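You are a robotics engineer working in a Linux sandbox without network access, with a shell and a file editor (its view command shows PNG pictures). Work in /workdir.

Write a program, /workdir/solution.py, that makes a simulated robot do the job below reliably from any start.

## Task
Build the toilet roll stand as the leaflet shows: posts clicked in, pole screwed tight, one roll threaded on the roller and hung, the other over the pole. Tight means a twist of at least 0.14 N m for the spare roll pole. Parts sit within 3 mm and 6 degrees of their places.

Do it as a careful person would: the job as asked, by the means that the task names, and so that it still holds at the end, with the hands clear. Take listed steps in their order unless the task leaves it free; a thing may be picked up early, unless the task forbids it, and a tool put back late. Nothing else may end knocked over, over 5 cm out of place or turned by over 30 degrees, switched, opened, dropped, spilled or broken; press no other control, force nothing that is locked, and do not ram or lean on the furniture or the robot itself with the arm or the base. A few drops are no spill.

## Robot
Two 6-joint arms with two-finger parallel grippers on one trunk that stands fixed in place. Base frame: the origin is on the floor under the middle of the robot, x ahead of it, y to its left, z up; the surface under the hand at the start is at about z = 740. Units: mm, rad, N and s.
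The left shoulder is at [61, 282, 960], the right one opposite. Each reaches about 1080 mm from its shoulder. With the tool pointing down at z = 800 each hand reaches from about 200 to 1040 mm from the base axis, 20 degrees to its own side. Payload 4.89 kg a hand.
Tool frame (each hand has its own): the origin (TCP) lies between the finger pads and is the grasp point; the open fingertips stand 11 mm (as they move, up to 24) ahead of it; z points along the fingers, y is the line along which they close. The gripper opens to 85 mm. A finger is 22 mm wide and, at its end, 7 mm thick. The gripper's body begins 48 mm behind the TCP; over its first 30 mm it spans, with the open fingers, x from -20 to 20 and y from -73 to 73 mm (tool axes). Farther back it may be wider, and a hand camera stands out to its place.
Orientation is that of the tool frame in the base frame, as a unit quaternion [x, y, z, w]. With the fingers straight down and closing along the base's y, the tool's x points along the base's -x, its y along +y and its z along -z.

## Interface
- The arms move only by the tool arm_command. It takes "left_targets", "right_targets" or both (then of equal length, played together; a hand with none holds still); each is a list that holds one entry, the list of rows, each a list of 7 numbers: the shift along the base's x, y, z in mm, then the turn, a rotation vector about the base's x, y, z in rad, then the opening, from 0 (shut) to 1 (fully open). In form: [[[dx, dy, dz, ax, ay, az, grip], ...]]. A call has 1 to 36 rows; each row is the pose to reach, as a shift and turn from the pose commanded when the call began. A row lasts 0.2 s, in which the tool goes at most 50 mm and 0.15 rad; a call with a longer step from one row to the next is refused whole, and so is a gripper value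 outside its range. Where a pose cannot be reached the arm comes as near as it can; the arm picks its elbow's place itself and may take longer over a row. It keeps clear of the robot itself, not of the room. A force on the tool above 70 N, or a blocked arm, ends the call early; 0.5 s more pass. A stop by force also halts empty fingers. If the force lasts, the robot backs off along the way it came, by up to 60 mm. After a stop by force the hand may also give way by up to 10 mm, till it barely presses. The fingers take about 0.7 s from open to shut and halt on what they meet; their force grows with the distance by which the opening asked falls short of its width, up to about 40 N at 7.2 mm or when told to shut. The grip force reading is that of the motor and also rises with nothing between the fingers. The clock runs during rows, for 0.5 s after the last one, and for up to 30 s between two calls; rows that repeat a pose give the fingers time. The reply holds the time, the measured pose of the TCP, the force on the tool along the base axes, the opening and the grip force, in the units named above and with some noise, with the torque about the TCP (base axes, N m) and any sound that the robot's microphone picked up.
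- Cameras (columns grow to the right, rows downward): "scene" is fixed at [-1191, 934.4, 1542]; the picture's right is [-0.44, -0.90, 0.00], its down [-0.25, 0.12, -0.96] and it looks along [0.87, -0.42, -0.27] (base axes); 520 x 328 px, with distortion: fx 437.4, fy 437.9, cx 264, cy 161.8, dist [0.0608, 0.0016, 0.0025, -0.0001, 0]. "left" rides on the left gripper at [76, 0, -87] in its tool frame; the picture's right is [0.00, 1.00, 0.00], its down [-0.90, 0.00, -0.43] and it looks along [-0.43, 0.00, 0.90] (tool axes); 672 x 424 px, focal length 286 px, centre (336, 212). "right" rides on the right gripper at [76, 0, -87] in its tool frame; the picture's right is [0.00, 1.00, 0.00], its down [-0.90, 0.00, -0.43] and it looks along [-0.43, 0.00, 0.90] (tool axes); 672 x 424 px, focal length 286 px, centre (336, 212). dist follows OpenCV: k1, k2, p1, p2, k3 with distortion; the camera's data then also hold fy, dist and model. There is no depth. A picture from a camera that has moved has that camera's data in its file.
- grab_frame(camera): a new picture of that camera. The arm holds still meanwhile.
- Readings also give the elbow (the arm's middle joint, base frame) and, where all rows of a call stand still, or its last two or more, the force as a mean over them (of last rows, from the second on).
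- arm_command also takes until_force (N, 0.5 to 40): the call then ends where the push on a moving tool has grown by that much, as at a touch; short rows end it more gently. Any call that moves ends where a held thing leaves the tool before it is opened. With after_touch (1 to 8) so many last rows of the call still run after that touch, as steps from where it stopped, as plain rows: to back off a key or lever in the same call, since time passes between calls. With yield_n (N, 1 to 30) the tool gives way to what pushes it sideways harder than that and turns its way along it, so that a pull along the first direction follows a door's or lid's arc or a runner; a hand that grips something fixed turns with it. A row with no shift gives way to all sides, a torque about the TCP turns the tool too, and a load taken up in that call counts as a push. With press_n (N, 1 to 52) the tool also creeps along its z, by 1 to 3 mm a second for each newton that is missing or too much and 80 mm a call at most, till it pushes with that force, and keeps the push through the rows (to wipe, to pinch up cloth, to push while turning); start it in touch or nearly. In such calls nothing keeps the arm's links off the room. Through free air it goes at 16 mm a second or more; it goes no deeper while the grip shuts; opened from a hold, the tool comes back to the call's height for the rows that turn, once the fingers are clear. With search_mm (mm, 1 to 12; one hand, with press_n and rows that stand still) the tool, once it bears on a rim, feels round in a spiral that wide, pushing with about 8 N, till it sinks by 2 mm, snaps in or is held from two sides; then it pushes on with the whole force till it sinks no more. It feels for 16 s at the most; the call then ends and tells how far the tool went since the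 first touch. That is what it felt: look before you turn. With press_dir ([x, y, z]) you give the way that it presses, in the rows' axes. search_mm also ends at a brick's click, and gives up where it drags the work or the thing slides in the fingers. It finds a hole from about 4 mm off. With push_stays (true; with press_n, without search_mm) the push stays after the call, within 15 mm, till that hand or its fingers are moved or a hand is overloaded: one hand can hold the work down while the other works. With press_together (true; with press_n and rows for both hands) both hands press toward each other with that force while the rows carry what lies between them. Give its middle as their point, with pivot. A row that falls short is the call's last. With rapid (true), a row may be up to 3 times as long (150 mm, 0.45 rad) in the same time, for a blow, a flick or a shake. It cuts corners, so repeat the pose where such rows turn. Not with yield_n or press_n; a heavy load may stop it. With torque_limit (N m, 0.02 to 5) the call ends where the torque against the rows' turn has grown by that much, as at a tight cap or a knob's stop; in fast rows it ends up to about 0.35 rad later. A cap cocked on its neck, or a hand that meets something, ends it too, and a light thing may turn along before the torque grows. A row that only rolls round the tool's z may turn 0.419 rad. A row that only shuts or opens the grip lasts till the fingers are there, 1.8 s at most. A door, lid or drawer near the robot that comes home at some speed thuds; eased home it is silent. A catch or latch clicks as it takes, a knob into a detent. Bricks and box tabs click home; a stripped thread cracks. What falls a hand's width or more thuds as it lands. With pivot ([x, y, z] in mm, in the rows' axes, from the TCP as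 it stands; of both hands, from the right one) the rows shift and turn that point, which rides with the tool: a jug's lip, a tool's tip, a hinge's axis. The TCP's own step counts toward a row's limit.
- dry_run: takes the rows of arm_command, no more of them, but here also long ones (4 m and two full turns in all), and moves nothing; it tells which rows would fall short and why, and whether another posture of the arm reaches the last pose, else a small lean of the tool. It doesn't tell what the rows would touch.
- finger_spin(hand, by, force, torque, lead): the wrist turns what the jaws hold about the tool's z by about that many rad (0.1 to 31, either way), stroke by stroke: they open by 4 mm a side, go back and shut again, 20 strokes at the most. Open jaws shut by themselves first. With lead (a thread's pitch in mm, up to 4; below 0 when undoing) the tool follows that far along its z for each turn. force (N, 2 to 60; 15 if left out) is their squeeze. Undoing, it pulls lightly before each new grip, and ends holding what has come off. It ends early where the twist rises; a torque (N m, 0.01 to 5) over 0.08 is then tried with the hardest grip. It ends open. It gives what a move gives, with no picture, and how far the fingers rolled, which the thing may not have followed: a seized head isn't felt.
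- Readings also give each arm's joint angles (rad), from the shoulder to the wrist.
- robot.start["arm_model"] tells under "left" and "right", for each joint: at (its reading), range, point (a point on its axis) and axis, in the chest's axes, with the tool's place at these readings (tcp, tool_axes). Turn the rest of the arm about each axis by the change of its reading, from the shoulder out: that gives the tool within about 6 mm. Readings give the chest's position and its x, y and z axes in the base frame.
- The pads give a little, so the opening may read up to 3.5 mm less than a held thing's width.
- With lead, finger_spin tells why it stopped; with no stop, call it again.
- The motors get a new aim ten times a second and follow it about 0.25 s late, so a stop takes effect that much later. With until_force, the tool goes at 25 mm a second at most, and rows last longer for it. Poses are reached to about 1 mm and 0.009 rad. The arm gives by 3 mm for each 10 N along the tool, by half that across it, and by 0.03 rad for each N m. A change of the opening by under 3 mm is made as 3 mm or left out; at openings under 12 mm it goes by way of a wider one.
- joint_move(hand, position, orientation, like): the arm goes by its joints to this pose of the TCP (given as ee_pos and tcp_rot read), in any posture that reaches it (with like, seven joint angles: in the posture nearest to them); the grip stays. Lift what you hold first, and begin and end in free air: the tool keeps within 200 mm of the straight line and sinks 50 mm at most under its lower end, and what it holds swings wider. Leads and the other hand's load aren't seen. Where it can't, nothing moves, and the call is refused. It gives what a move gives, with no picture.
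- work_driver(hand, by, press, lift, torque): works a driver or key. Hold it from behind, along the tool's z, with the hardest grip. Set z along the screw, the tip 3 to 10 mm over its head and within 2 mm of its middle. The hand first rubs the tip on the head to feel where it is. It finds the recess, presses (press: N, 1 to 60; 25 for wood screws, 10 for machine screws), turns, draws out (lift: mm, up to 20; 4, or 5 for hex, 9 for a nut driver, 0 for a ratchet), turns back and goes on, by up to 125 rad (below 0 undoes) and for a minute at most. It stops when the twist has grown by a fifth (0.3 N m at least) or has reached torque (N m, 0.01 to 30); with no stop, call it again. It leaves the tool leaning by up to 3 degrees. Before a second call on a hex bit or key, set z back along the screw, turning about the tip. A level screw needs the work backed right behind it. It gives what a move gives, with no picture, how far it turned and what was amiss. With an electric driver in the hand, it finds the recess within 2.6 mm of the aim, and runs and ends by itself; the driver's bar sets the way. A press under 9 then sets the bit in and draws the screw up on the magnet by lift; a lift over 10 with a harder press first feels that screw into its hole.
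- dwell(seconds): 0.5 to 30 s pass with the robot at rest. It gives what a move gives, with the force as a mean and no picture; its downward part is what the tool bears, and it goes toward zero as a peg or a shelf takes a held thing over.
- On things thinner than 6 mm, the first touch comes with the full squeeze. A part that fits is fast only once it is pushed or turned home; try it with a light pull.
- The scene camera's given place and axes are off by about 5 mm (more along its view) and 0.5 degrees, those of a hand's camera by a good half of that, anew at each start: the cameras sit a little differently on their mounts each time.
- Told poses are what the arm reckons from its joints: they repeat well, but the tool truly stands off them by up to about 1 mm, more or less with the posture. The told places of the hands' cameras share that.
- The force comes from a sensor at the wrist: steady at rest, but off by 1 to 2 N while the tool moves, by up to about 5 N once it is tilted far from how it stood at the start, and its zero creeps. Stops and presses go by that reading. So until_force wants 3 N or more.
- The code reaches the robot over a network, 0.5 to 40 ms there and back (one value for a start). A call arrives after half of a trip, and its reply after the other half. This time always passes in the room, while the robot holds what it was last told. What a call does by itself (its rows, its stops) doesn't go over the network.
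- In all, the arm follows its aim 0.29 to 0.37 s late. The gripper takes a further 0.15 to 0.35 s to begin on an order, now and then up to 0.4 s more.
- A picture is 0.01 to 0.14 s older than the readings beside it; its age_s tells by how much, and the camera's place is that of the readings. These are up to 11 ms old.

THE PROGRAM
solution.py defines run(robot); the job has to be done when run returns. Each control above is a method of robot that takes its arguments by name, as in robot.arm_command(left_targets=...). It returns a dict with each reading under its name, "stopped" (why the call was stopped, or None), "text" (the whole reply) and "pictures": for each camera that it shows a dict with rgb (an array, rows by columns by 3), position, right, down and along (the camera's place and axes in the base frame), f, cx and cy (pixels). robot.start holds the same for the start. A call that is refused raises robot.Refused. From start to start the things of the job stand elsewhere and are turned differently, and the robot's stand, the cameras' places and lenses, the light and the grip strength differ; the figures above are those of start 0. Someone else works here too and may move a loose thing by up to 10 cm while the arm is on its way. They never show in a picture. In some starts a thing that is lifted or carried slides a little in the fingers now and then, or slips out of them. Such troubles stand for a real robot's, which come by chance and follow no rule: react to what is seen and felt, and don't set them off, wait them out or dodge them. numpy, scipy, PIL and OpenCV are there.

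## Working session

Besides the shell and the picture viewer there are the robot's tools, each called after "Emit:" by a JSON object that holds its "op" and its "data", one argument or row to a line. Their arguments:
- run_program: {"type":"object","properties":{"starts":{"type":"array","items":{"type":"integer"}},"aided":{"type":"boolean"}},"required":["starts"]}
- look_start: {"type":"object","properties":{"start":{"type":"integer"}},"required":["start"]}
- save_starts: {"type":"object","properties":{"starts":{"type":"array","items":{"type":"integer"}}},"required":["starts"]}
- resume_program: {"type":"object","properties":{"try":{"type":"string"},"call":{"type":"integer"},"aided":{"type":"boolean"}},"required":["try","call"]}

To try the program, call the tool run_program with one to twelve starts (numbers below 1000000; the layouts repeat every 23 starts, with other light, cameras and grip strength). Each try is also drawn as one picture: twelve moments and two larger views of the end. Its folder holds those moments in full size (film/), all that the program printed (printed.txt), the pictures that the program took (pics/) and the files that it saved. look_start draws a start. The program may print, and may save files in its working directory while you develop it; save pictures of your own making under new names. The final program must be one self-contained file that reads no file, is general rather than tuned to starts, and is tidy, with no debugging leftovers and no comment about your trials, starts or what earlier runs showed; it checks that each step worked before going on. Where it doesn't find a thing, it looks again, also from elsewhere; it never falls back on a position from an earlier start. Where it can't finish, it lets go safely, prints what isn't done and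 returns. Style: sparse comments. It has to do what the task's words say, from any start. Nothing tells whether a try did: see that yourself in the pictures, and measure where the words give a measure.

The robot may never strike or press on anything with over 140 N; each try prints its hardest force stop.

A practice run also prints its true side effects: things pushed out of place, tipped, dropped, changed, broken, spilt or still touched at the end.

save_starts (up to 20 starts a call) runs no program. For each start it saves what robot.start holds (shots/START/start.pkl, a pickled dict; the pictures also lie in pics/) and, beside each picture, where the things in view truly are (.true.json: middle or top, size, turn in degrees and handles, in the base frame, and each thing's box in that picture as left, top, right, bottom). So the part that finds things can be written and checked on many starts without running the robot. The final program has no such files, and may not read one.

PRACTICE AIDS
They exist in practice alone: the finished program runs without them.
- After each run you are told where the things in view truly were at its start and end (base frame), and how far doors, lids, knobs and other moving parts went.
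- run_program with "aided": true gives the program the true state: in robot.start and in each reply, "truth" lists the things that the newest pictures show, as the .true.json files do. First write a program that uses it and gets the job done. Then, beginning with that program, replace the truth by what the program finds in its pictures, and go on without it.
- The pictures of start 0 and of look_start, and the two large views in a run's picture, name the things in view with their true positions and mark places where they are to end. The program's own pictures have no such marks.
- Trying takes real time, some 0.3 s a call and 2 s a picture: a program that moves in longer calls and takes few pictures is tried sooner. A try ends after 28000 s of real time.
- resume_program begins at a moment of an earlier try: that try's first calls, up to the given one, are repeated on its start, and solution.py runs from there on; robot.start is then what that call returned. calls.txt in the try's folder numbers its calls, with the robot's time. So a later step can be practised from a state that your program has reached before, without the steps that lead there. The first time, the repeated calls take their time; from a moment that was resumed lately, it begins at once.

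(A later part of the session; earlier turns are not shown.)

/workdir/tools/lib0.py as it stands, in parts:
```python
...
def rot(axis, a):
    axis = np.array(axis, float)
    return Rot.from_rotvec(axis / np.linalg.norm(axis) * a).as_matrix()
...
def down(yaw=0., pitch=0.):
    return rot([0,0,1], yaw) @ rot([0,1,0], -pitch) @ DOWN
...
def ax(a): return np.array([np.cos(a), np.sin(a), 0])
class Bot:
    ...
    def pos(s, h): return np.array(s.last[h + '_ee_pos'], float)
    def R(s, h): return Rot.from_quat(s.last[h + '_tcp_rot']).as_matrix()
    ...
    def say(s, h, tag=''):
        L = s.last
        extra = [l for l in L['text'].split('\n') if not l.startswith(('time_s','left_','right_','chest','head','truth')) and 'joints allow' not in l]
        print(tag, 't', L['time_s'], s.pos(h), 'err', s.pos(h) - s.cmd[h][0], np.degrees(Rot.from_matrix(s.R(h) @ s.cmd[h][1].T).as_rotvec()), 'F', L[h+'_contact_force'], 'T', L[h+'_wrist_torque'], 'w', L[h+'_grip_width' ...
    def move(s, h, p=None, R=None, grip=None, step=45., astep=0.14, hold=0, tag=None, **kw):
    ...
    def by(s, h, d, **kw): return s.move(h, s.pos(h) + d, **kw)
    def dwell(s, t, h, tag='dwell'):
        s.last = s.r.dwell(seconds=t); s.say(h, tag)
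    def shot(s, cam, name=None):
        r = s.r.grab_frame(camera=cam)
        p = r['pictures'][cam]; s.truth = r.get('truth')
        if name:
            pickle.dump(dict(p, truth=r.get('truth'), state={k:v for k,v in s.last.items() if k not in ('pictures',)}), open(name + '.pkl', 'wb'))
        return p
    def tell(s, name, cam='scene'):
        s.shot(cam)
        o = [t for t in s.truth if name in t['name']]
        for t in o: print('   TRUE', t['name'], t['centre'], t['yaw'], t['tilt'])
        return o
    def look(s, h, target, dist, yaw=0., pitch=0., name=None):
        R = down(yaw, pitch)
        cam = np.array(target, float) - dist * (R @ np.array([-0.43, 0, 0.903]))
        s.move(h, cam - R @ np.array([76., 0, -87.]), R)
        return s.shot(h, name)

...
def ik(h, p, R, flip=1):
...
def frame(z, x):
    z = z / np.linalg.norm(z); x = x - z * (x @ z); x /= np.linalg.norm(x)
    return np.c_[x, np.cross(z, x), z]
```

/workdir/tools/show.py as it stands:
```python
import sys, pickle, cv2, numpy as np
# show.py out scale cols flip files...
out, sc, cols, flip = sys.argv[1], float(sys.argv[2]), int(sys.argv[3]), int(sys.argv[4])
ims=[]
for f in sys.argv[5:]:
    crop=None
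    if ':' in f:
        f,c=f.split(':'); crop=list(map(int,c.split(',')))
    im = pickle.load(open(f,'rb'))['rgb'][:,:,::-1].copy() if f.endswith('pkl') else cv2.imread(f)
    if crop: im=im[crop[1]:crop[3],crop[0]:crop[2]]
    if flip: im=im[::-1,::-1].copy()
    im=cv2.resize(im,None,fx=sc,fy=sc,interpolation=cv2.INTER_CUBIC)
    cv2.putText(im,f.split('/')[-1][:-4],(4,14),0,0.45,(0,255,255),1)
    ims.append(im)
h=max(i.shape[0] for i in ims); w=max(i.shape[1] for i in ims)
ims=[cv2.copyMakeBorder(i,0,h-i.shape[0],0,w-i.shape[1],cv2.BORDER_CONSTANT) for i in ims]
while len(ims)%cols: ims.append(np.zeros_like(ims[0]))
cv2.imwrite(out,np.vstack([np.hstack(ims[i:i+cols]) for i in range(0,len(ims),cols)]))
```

View /workdir/v/a.png

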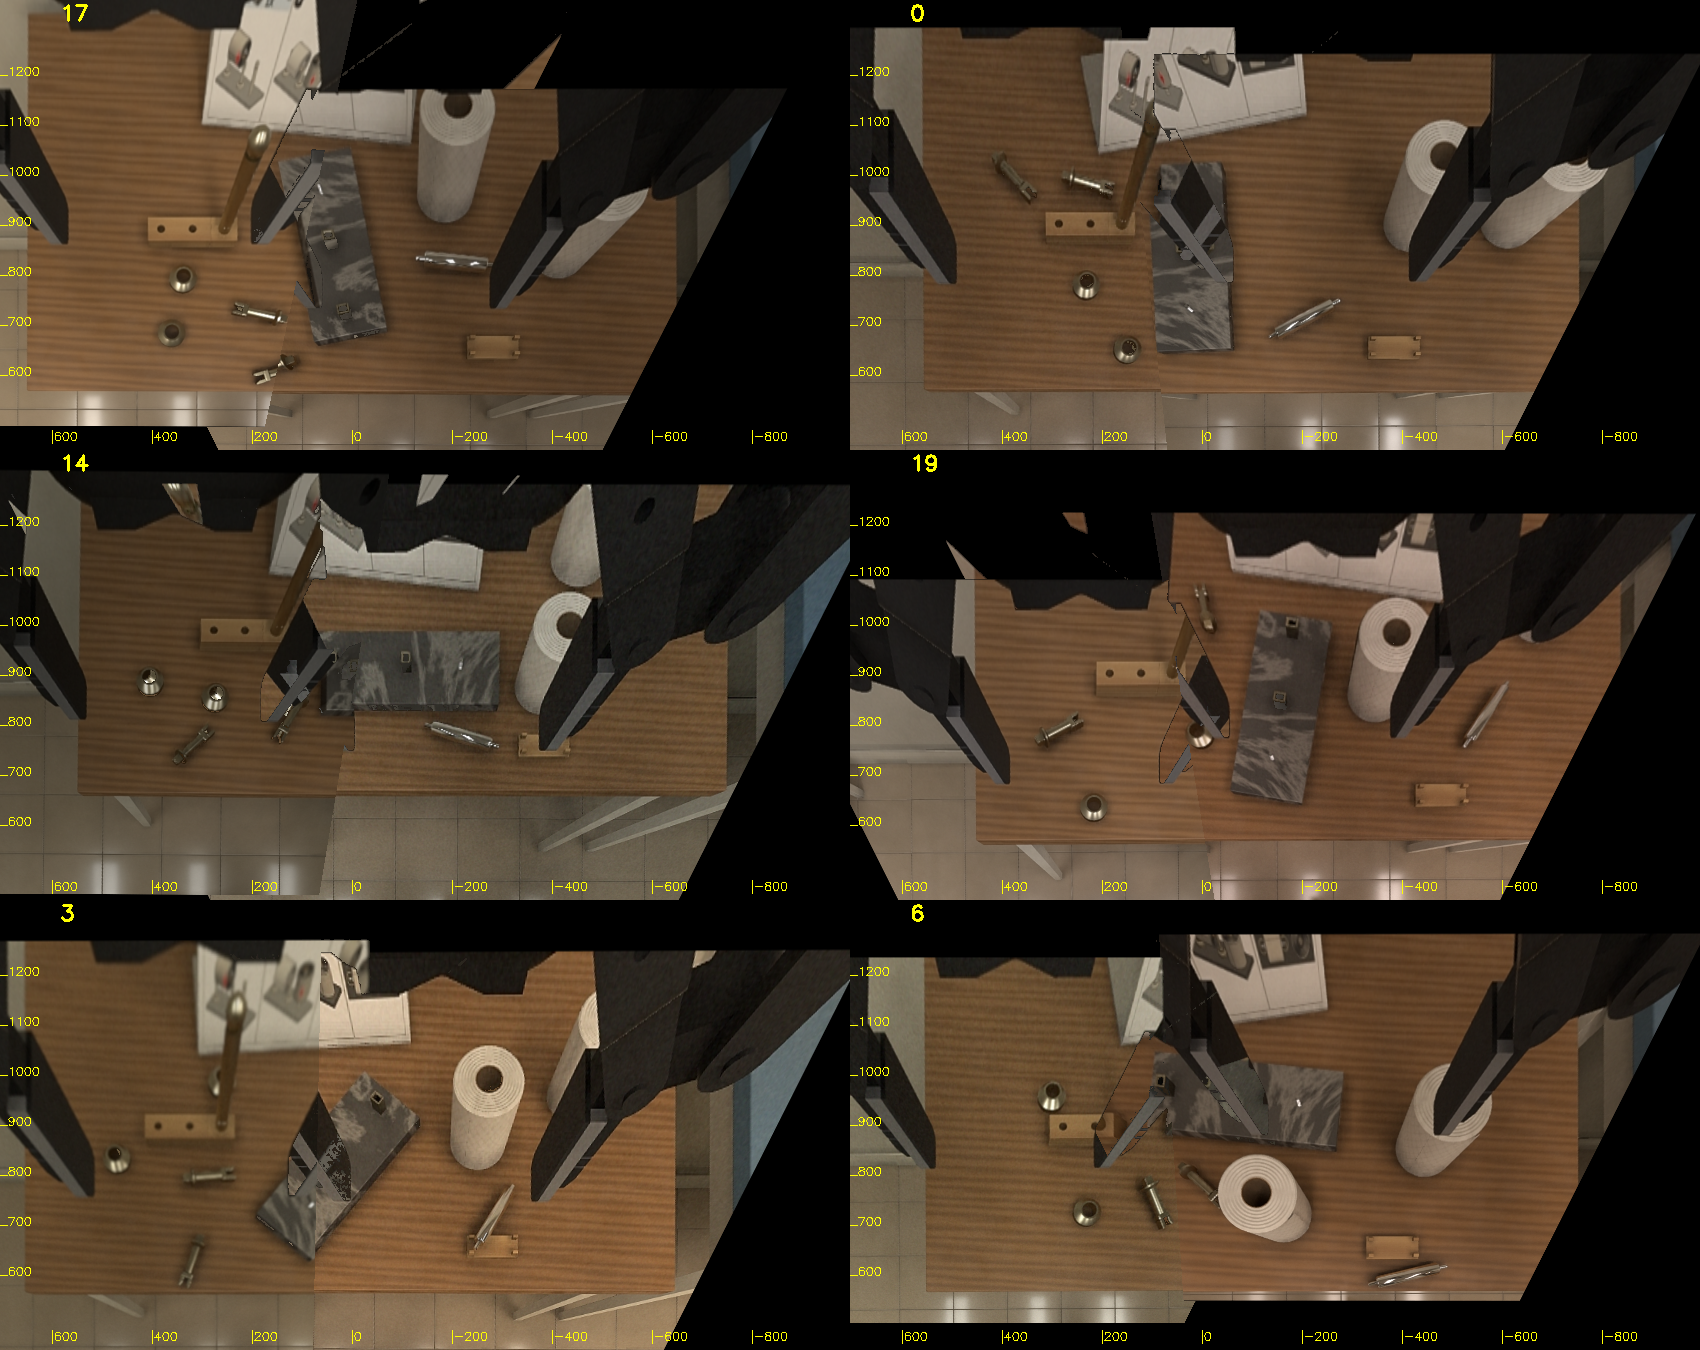

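```bash
cd /workdir
cat tools/lib0.py > solution.py; cat >> solution.py <<'E'

def run(robot):
    b = Bot(robot); h = 'left'
    b.move(h, [852, 46, 912], down(), hold=1)
    b.last = robot.finger_spin(hand=h, by=12, force=30, torque=0.25, lead=1.25); b.say(h, 'spin'); b.tell('pole')
    b.move(h, grip=50); b.by(h, Z * 30); b.move(h, [600, 300, 1000])
    h = 'right'; Y = np.array([0, 1., 0])
    c = np.array([849, -411, 842.])
    p = c + Y * 36 + Z * (-25 + 23.5)
    b.move(h, p + Z * 60, down(), grip=48)
    b.move(h, p, down(), hold=1, tag='at')
    b.move(h, grip=0, tag='shut'); b.shot(h, 'rollgrip')
    g = b.R(h).T @ (c - Z * 51 - b.pos(h))
    b.by(h, Z * 90, tag='lift'); b.dwell(2, h); b.tell('roll')
    a = np.radians(72); R = rot([1, 0, 0], a) @ down()
    mid = np.array([760, -400, 740 + 54 * np.sin(a) + 51 * np.cos(a)])
    p = mid - R @ g; print(ik(h, p, R))
    b.move(h, p + Z * 30, R, tag='turned'); b.tell('roll')
    b.by(h, -Z * 40, step=2, until_force=4, tag='down'); b.tell('roll'); b.shot(h, 'lay0')
    b.move(h, b.pos(h) + R[:, 1] * 4, grip=48, tag='loosen'); b.tell('roll'); b.shot(h, 'lay1')
    b.by(h, -Z * 28 + Y * -2, step=3, tag='lower'); b.tell('roll'); b.shot(h, 'lay2')
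    b.by(h, -R[:, 2] * 45, step=8, tag='out'); b.tell('roll'); b.shot(h, 'lay3')
    b.by(h, Z * 80); b.dwell(3, h); b.tell('roll')
E
```

```text
(no output)
```

Emit:
{"op": "resume_program", "data": {
  "try": "runs/009_start17",
  "call": 101,
  "aided": true
}}

```text
start 17: the program ran to its end; ended at 332 s after 30 calls; force stops 0; side effects: none; picture: runs/010_start17/film.png
truly, at the start (base frame, mm): stand base middle [843.0, 29.0, 759.0], turned 12.0 degrees; post rosette middle [793.0, 336.0, 748.0], turned -125.0 degrees; post rosette middle [685.0, 359.0, 748.0], turned -74.0 degrees; stand roller middle [817.0, -206.0, 751.0], turned 84.0 degrees; fresh toilet roll middle [849.0, -411.0, 791.0], turned 23.0 degrees; fresh toilet roll middle [959.0, -187.0, 791.0], turned -14.0 degrees; cradle post middle [721.0, 189.0, 751.0], turned 75.0 degrees; cradle post middle [610.0, 147.0, 751.0], turned 108.0 degrees; spare roll pole middle [880.0, 260.0, 837.0], turned -90.0 degrees
truly, at the end (base frame, mm): stand base middle [754.0, 24.0, 759.0], turned 13.0 degrees; post rosette middle [793.0, 336.0, 748.0], turned -125.0 degrees; post rosette middle [685.0, 359.0, 748.0], turned -74.0 degrees; stand roller middle [817.0, -206.0, 751.0], turned 84.0 degrees; fresh toilet roll middle [759.0, -435.0, 791.0], turned 24.0 degrees; fresh toilet roll middle [959.0, -187.0, 791.0], turned -14.0 degrees; cradle post middle [620.0, -6.0, 813.0], turned -167.0 degrees; cradle post middle [752.0, 24.0, 813.0], turned -167.0 degrees; spare roll pole middle [852.0, 46.0, 837.0], turned 103.0 degrees
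roller [817.0, -206.0, 751.0] 84.0 0
   TRUE fresh toilet roll [849.0, -411.0, 880.0] 23.0 0
   TRUE fresh toilet roll [959.0, -187.0, 791.0] -14.0 0
   TRUE spare roll pole [852.0, 46.0, 837.0] 103.0 0
[-0.52  0.92  0.    1.19  1.12  0.6  -1.08]
turned t 316.8 [ 759.9 -437.2  887. ] err [ 0.07 -0.2   0.01] [-0.3  -0.37 -0.27] F [0.4, -1.6, -2.7] T [0.2, -0.04, 0.06] w 34.1 44.5 
   TRUE stand roller [817.0, -206.0, 751.0] 84.0 0
   TRUE fresh toilet roll [761.0, -400.0, 837.0] 8.0 72
   TRUE fresh toilet roll [959.0, -187.0, 791.0] -14.0 0
   TRUE spare roll pole [852.0, 46.0, 837.0] 103.0 0
down t 321.5 [ 759.9 -437.6  850.2] err [ 0.  -0.4  3.2] [ 0.07 -0.07  0.09] F [0.3, -1.1, -0.5] T [0.24, -0.03, 0.11] w 34.1 44.8 ["stopped in row 20 (right hand): the force on the tool changed by as much as was asked; the commanded pose now lies on the row's line, as far along as the tool got"]
   TRUE stand roller [817.0, -206.0, 751.0] 84.0 0
   TRUE fresh toilet roll [760.0, -400.0, 800.0] 8.0 72
   TRUE fresh toilet roll [959.0, -187.0, 791.0] -14.0 0
   TRUE spare roll pole [852.0, 46.0, 837.0] 103.0 0
loosen t 323.1 [ 759.7 -436.5  854.2] err [-0.2  -0.14  0.2 ] [0. 0. 0.] F [0.4, -1.4, -1.4] T [0.19, -0.04, 0.06] w 48.4 0.2 
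   TRUE stand roller [817.0, -206.0, 751.0] 84.0 0
   TRUE fresh toilet roll [760.0, -407.0, 805.0] 6.0 77
   TRUE fresh toilet roll [959.0, -187.0, 791.0] -14.0 0
   TRUE spare roll pole [852.0, 46.0, 837.0] 103.0 0
lower t 325.8 [ 759.9 -439.2  827.5] err [ 0.2 -0.7  1.3] [ 0.25 -0.    0.  ] F [0.5, -2.5, 3.2] T [0.24, 0.0, 0.11] w 48.7 2.1 
   TRUE stand roller [817.0, -206.0, 751.0] 84.0 0
   TRUE fresh toilet roll [756.0, -416.0, 792.0] 4.0 90
   TRUE fresh toilet roll [959.0, -187.0, 791.0] -14.0 0
   TRUE spare roll pole [852.0, 46.0, 837.0] 103.0 0
out t 327.7 [ 759.5 -481.1  839.8] err [-0.4   0.9  -1.61] [-0.09 -0.   -0.  ] F [0.8, -1.0, -2.0] T [0.21, -0.02, 0.1] w 48.4 0.7 
   TRUE stand roller [817.0, -206.0, 751.0] 84.0 0
   TRUE fresh toilet roll [760.0, -459.0, 799.0] 4.0 84
   TRUE fresh toilet roll [959.0, -187.0, 791.0] -14.0 0
   TRUE spare roll pole [852.0, 46.0, 837.0] 103.0 0
dwell t 332.3 [ 759.8 -480.9  919.9] err [0.3 0.2 0.1] [-0.16  0.   -0.  ] F [0.8, -0.9, -0.9] T [0.15, -0.03, 0.11] w 48.0 0.0 
   TRUE stand roller [817.0, -206.0, 751.0] 84.0 0
   TRUE fresh toilet roll [759.0, -435.0, 791.0] 24.0 0
   TRUE fresh toilet roll [959.0, -187.0, 791.0] -14.0 0
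   TRUE spare roll pole [852.0, 46.0, 837.0] 103.0 0
```

```bash
cd /workdir; d=runs/010_start17; grep -v TRUE $d/printed.txt | head -6 | cut -c1-330;  grep -n "" $d/calls.txt | sed -n '102,131p' | cut -d: -f2 | tr '\n' ';'; python3 tools/show.py v/a.png 0.75 3 1 $d/rollgrip.pkl $d/lay0.pkl $d/lay2.pkl
```

```text
spin t 301.0 [852.8  46.6 911.8] err [ 0.8  0.6 -0.2] [-0.57  0.    1.15] F [-0.3, -0.4, -0.1] T [0.07, -0.04, 0.0] w 40.0 0.0 ['fingers rolled: 2.985', 'strokes: 5', 'stopped: the twist at the wrist rose to the torque asked for']
at t 309.2 [ 848.9 -375.1  841.1] err [-0.1 -0.1  0.6] [ 0.    0.   -0.11] F [0.6, 0.0, 0.3] T [-0.01, 0.1, 0.01] w 48.0 0.1 
shut t 310.7 [ 848.9 -375.   841.6] err [0.  0.1 0.5] [0. 0. 0.] F [0.2, -0.2, 2.2] T [-0.03, 0.08, 0.0] w 34.1 44.5 
lift t 311.8 [ 848.7 -375.1  930.3] err [-0.2 -0.1 -1.3] [0.11 0.11 0.  ] F [0.4, 0.8, -1.0] T [-0.09, 0.07, -0.02] w 34.1 44.8 
dwell t 314.3 [ 848.9 -375.   931.1] err [ 0.   0.  -0.5] [ 0.11 -0.   -0.  ] F [0.4, 0.9, -1.3] T [-0.1, 0.08, -0.02] w 34.1 45.2 
[-0.52  0.92  0.    1.19  1.12  0.6  -1.08]
102 265.5 s arm_command;103 301.0 s finger_spin;104 301.1 s grab_frame;105 302.3 s arm_command;106 303.2 s arm_command;107 305.7 s arm_command;108 308.0 s arm_command;109 309.2 s arm_command;110 310.7 s arm_command;111 310.7 s grab_frame;112 311.8 s arm_command;113 314.3 s dwell;114 314.3 s grab_frame;115 316.8 s arm_command;116 316.8 s grab_frame;117 321.5 s arm_command;118 321.5 s grab_frame;119 321.5 s grab_frame;120 323.1 s arm_command;121 323.1 s grab_frame;122 323.1 s grab_frame;123 325.8 s arm_command;124 325.8 s grab_frame;125 325.8 s grab_frame;126 327.7 s arm_command;127 327.7 s grab_frame;128 327.7 s grab_frame;129 328.8 s arm_command;130 332.3 s dwell;131 332.4 s grab_frame;
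```

View /workdir/v/a.png

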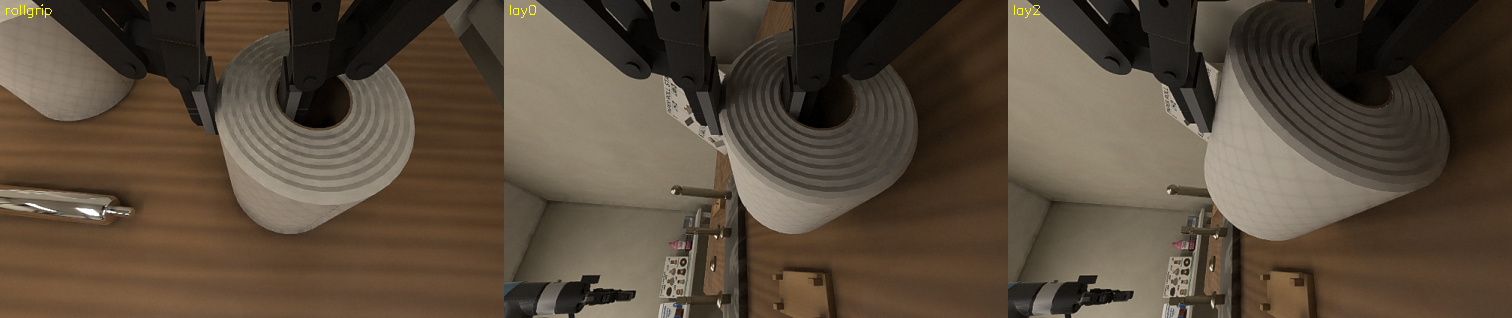

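```bash
cd /workdir; cat tools/lib0.py > solution.py; cat >> solution.py <<'E'

def run(robot):
    b = Bot(robot); h = 'right'; Y = np.array([0, 1., 0]); R = b.R(h)
    b.move(h, b.pos(h) + R[:, 1] * 5, grip=44, tag='loosen')
    b.move(h, b.pos(h) + R[:, 1] * 9, grip=62, tag='loosen'); b.tell('fresh')
    b.by(h, -Z * 33 + Y * -27, step=4, tag='lower'); b.tell('fresh')
    b.by(h, -Y * 45, step=8, tag='out'); b.tell('fresh'); b.shot(h, 'lay3')
    b.by(h, Z * 120); b.dwell(3, h)
    roll = [t for t in b.tell('fresh') if t['tilt'] > 45][0]; rc = np.array(roll['centre'])
    t = b.tell('roller')[0]; c = np.array(t['centre']) + Z * 0.5; u = ax(np.radians(t['yaw']))
    al = np.radians(12)
    R = frame(u * np.sin(al) - Z * np.cos(al), -u)
    p = c + u * (-62 + 20) - Z * 3.5 + 11 * R[:, 0] - 24.4 * R[:, 2]
    b.move(h, p + Z * 170, R, grip=40); b.move(h, p + Z * 30, R); b.move(h, p, R, hold=1, tag='at')
    b.move(h, grip=0, tag='shut'); b.shot(h, 'rgrip')
    P = np.c_[u, np.cross(Z, u), Z]
    G, g = P.T @ b.R(h), P.T @ (b.pos(h) - c)
    b.by(h, Z * 130, step=20, tag='lift'); b.dwell(2, h); b.tell('roller'); b.shot(h, 'rheld')
    Q = np.c_[Y, np.cross(Z, Y), Z]
    b.move(h, rc - Y * 140 + Q @ g + Z * 90, Q @ G, step=25)
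    b.move(h, rc - Y * 140 + Q @ g + Z * 3, Q @ G, step=25, tag='before'); b.tell('roll'); b.shot(h, 'before')
    b.move(h, rc - Y * 8 + Q @ g + Z * 3, Q @ G, step=10, tag='in'); b.tell('roll'); b.shot(h, 'in')
    b.by(h, Z * 130, step=10, tag='lift'); b.dwell(2, h); b.tell('roll'); b.shot(h, 'both')
    b.dwell(10, h); b.tell('roll')
E
```

```text
(no output)
```

Emit:
{"op": "resume_program", "data": {
  "try": "runs/010_start17",
  "call": 117,
  "aided": true
}}

```text
start 17: the program ran to its end; ended at 371 s after 34 calls; force stops 0; side effects: stand roller is still touched; picture: runs/011_start17/film.png
truly, at the start (base frame, mm): stand base middle [843.0, 29.0, 759.0], turned 12.0 degrees; post rosette middle [793.0, 336.0, 748.0], turned -125.0 degrees; post rosette middle [685.0, 359.0, 748.0], turned -74.0 degrees; stand roller middle [817.0, -206.0, 751.0], turned 84.0 degrees; fresh toilet roll middle [849.0, -411.0, 791.0], turned 23.0 degrees; fresh toilet roll middle [959.0, -187.0, 791.0], turned -14.0 degrees; cradle post middle [721.0, 189.0, 751.0], turned 75.0 degrees; cradle post middle [610.0, 147.0, 751.0], turned 108.0 degrees; spare roll pole middle [880.0, 260.0, 837.0], turned -90.0 degrees
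truly, at the end (base frame, mm): stand base middle [754.0, 24.0, 759.0], turned 13.0 degrees; post rosette middle [793.0, 336.0, 748.0], turned -125.0 degrees; post rosette middle [685.0, 359.0, 748.0], turned -74.0 degrees; stand roller middle [753.0, -434.0, 927.0], turned 90.0 degrees; fresh toilet roll middle [753.0, -426.0, 918.0], turned 1.0 degrees; fresh toilet roll middle [959.0, -187.0, 791.0], turned -14.0 degrees; cradle post middle [620.0, -6.0, 813.0], turned -167.0 degrees; cradle post middle [752.0, 24.0, 813.0], turned -167.0 degrees; spare roll pole middle [852.0, 46.0, 837.0], turned 103.0 degrees
-0.03, 0.1] w 62.3 0.0 
   TRUE fresh toilet roll [753.0, -426.0, 794.0] 2.0 90
   TRUE fresh toilet roll [959.0, -187.0, 791.0] -14.0 0
dwell t 334.2 [ 759.8 -505.1  950.1] err [ 0.2 -0.2 -0.3] [0. 0. 0.] F [0.4, -1.8, -1.3] T [0.21, -0.05, 0.06] w 62.3 0.0 
   TRUE fresh toilet roll [753.0, -426.0, 794.0] 2.0 90
   TRUE fresh toilet roll [959.0, -187.0, 791.0] -14.0 0
   TRUE stand roller [817.0, -206.0, 751.0] 84.0 0
at t 340.1 [ 811.1 -263.4  769.4] err [ 0.15  0.12 -0.18] [ 0.28  0.05 -0.03] F [0.5, 0.4, 0.5] T [-0.08, 0.06, 0.03] w 40.3 0.0 
shut t 341.4 [ 811.1 -263.4  769.4] err [0. 0. 0.] [0. 0. 0.] F [0.0, -0.1, 0.9] T [-0.03, 0.0, 0.01] w 22.9 44.7 
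lift t 343.5 [ 810.9 -263.5  899. ] err [-0.2 -0.1 -0.4] [-0.08  0.08  0.01] F [0.1, 0.3, -0.4] T [-0.07, 0.02, -0.01] w 22.9 44.5 
dwell t 346.0 [ 810.9 -263.5  898.9] err [-0.2 -0.1 -0.5] [-0.08  0.08  0.01] F [0.3, 0.3, -0.3] T [-0.08, 0.05, 0.01] w 22.9 44.7 
   TRUE stand roller [816.0, -206.0, 881.0] 84.0 0
before t 351.3 [ 753.6 -623.   814.9] err [0.47 0.7  0.  ] [-0.01  0.15  0.21] F [0.8, -0.2, -0.1] T [-0.01, 0.1, 0.03] w 22.9 44.8 
   TRUE stand roller [753.0, -565.0, 797.0] 91.0 0
   TRUE fresh toilet roll [753.0, -426.0, 794.0] 2.0 90
   TRUE fresh toilet roll [959.0, -187.0, 791.0] -14.0 0
   TRUE spare roll pole [852.0, 46.0, 837.0] 103.0 0
in t 354.8 [ 753.  -491.8  814.4] err [-0.13 -0.1  -0.5 ] [-0.09  0.07  0.2 ] F [0.8, -0.3, 0.5] T [-0.07, 0.08, 0.03] w 22.9 45.0 
   TRUE stand roller [753.0, -434.0, 797.0] 91.0 0
   TRUE fresh toilet roll [753.0, -426.0, 794.0] 2.0 90
   TRUE fresh toilet roll [959.0, -187.0, 791.0] -14.0 0
   TRUE spare roll pole [852.0, 46.0, 837.0] 103.0 0
lift t 358.1 [ 753.  -491.8  944.9] err [0.  0.  0.5] [ 0.08 -0.08 -0.01] F [0.5, 0.4, -1.3] T [-0.17, 0.08, 0.0] w 22.9 45.1 
dwell t 360.7 [ 753.  -491.8  945.2] err [0.  0.  0.8] [ 0.24 -0.08 -0.01] F [0.5, 0.0, -1.1] T [-0.12, 0.07, 0.0] w 22.9 44.6 
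   TRUE stand roller [753.0, -434.0, 927.0] 90.0 0
   TRUE fresh toilet roll [753.0, -426.0, 918.0] 1.0 90
   TRUE fresh toilet roll [959.0, -187.0, 791.0] -14.0 0
   TRUE spare roll pole [852.0, 46.0, 837.0] 103.0 0
dwell t 371.2 [ 753.  -491.8  945.2] err [0.  0.  0.8] [ 0.24 -0.08 -0.01] F [0.6, 0.3, -1.3] T [-0.17, 0.09, 0.0] w 22.9 44.7 
   TRUE stand roller [753.0, -434.0, 927.0] 90.0 0
   TRUE fresh toilet roll [753.0, -426.0, 918.0] 1.0 90
   TRUE fresh toilet roll [959.0, -187.0, 791.0] -14.0 0
   TRUE spare roll pole [852.0, 46.0, 837.0] 103.0 0
```

```bash
cd /workdir
cat tools/lib0.py > solution.py; cat >> solution.py <<'E'

def run(robot):
    b = Bot(robot); h = 'right'; Y = np.array([0, 1., 0])
    t = b.tell('roller')[0]; c = np.array(t['centre']); u = ax(np.radians(90.4))
    P = np.c_[u, np.cross(Z, u), Z]
    G, g = P.T @ b.R(h), P.T @ (b.pos(h) - c)
    u = ax(np.radians(12.8)); mid = np.array([686, 9, 851.])
    Q = np.c_[u, np.cross(Z, u), Z]
    b.move(h, b.pos(h) + Z * 60, step=20)
    b.move(h, mid + Z * 130 + Q @ g, Q @ G, step=25); b.tell('roller')
    b.move(h, mid + Z * 35 + Q @ g, Q @ G, step=15, hold=2, tag='over'); b.tell('roller'); b.shot(h, 'over')
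    b.move(h, mid + Z * 21 + Q @ g, Q @ G, step=1.5, until_force=3, tag='down'); b.tell('roller'); b.shot(h, 'down')
    b.by(h, u * 6, step=0.5, until_force=3, tag='toB'); b.tell('roller')
    b.by(h, -u * 8, step=0.5, until_force=3, tag='toA'); b.tell('roller')
    b.move(h, mid + Z * 21 + Q @ g, Q @ G, hold=2, tag='mid')
    b.by(h, -Z * 20, step=1, until_force=3, tag='down'); b.tell('roller'); b.shot(h, 'down2')
    b.move(h, grip=34, tag='open'); b.tell('roll'); b.shot(h, 'open')
    b.by(h, -b.R(h)[:, 2] * 70, step=10); b.tell('roll'); b.shot(h, 'away')
    b.look('left', mid, 220, -1.2, 0.3, 'side')
E
```

```text
(no output)
```

Emit:
{"op": "resume_program", "data": {
  "try": "runs/011_start17",
  "call": 150,
  "aided": true
}}

```text
start 17: the program ran to its end; ended at 399 s after 26 calls; force stops 0; side effects: none; picture: runs/012_start17/film.png
truly, at the start (base frame, mm): stand base middle [843.0, 29.0, 759.0], turned 12.0 degrees; post rosette middle [793.0, 336.0, 748.0], turned -125.0 degrees; post rosette middle [685.0, 359.0, 748.0], turned -74.0 degrees; stand roller middle [817.0, -206.0, 751.0], turned 84.0 degrees; fresh toilet roll middle [849.0, -411.0, 791.0], turned 23.0 degrees; fresh toilet roll middle [959.0, -187.0, 791.0], turned -14.0 degrees; cradle post middle [721.0, 189.0, 751.0], turned 75.0 degrees; cradle post middle [610.0, 147.0, 751.0], turned 108.0 degrees; spare roll pole middle [880.0, 260.0, 837.0], turned -90.0 degrees
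truly, at the end (base frame, mm): stand base middle [754.0, 24.0, 759.0], turned 13.0 degrees; post rosette middle [793.0, 336.0, 748.0], turned -125.0 degrees; post rosette middle [685.0, 359.0, 748.0], turned -74.0 degrees; stand roller middle [684.0, 9.0, 850.0], turned 13.0 degrees; fresh toilet roll middle [695.0, 11.0, 841.0], turned -77.0 degrees; fresh toilet roll middle [959.0, -187.0, 791.0], turned -14.0 degrees; cradle post middle [620.0, -6.0, 813.0], turned -167.0 degrees; spare roll pole middle [852.0, 46.0, 837.0], turned 103.0 degrees
   TRUE stand roller [753.0, -434.0, 927.0] 90.0 0
   TRUE stand roller [685.0, 9.0, 981.0] 13.0 0
over t 379.9 [629.9  -3.8 903.9] err [ 0.23 -0.31  0.  ] [ 0.09 -0.05 -0.08] F [1.4, 1.0, -0.3] T [-0.19, 0.32, -0.02] w 22.9 45.7 
   TRUE stand roller [686.0, 9.0, 886.0] 13.0 0
down t 382.6 [629.7  -3.7 889.6] err [ 0.03 -0.21 -0.3 ] [ 0.09 -0.05 -0.08] F [0.6, 0.6, -1.0] T [-0.13, 0.18, -0.01] w 22.9 44.6 
   TRUE stand roller [686.0, 9.0, 872.0] 13.0 0
toB t 385.5 [632.4  -3.2 889.3] err [-3.15 -0.83 -0.3 ] [0. 0. 0.] F [-0.3, 0.1, -0.8] T [-0.12, 0.22, -0.03] w 22.9 44.6 ["stopped in row 11 (right hand): the force on the tool changed by as much as was asked; the commanded pose now lies on the row's line, as far along as the tool got"]
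   TRUE stand roller [689.0, 10.0, 871.0] 13.0 0
toA t 389.7 [625.8  -4.9 890. ] err [1.2  0.07 0.7 ] [-0.01  0.11  0.  ] F [1.6, 1.0, 0.5] T [-0.18, 0.21, -0.05] w 22.9 44.7 ["stopped in row 16 (right hand): the force on the tool changed by as much as was asked; the commanded pose now lies on the row's line, as far along as the tool got"]
   TRUE stand roller [682.0, 8.0, 872.0] 13.0 1
mid t 391.0 [629.4  -3.1 889.9] err [-0.27  0.39  0.  ] [-0.04  0.16 -0.2 ] F [0.6, 0.2, -1.2] T [-0.08, 0.18, -0.02] w 22.9 45.0 
down t 392.3 [629.6  -4.2 887.9] err [ 0.2 -1.1 18. ] [-0.11 -0.13  0.1 ] F [1.6, -2.1, -2.9] T [-0.18, 0.21, 0.0] w 22.9 44.8 ["stopped in row 4 (right hand): the force on the tool changed by as much as was asked; the commanded pose now lies on the row's line, as far along as the tool got"]
   TRUE stand roller [685.0, 9.0, 869.0] 13.0 1
open t 393.8 [629.6  -3.2 890. ] err [0.  1.  2.1] [0. 0. 0.] F [1.2, 0.9, 0.8] T [-0.15, 0.18, -0.02] w 34.4 0.0 
   TRUE stand roller [684.0, 9.0, 850.0] 13.0 3
   TRUE fresh toilet roll [695.0, 11.0, 841.0] -77.0 90
   TRUE fresh toilet roll [959.0, -187.0, 791.0] -14.0 0
   TRUE spare roll pole [852.0, 46.0, 837.0] 103.0 0
   TRUE stand roller [684.0, 9.0, 850.0] 13.0 3
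   TRUE fresh toilet roll [695.0, 11.0, 841.0] -77.0 90
   TRUE fresh toilet roll [959.0, -187.0, 791.0] -14.0 0
   TRUE spare roll pole [852.0, 46.0, 837.0] 103.0 0
```

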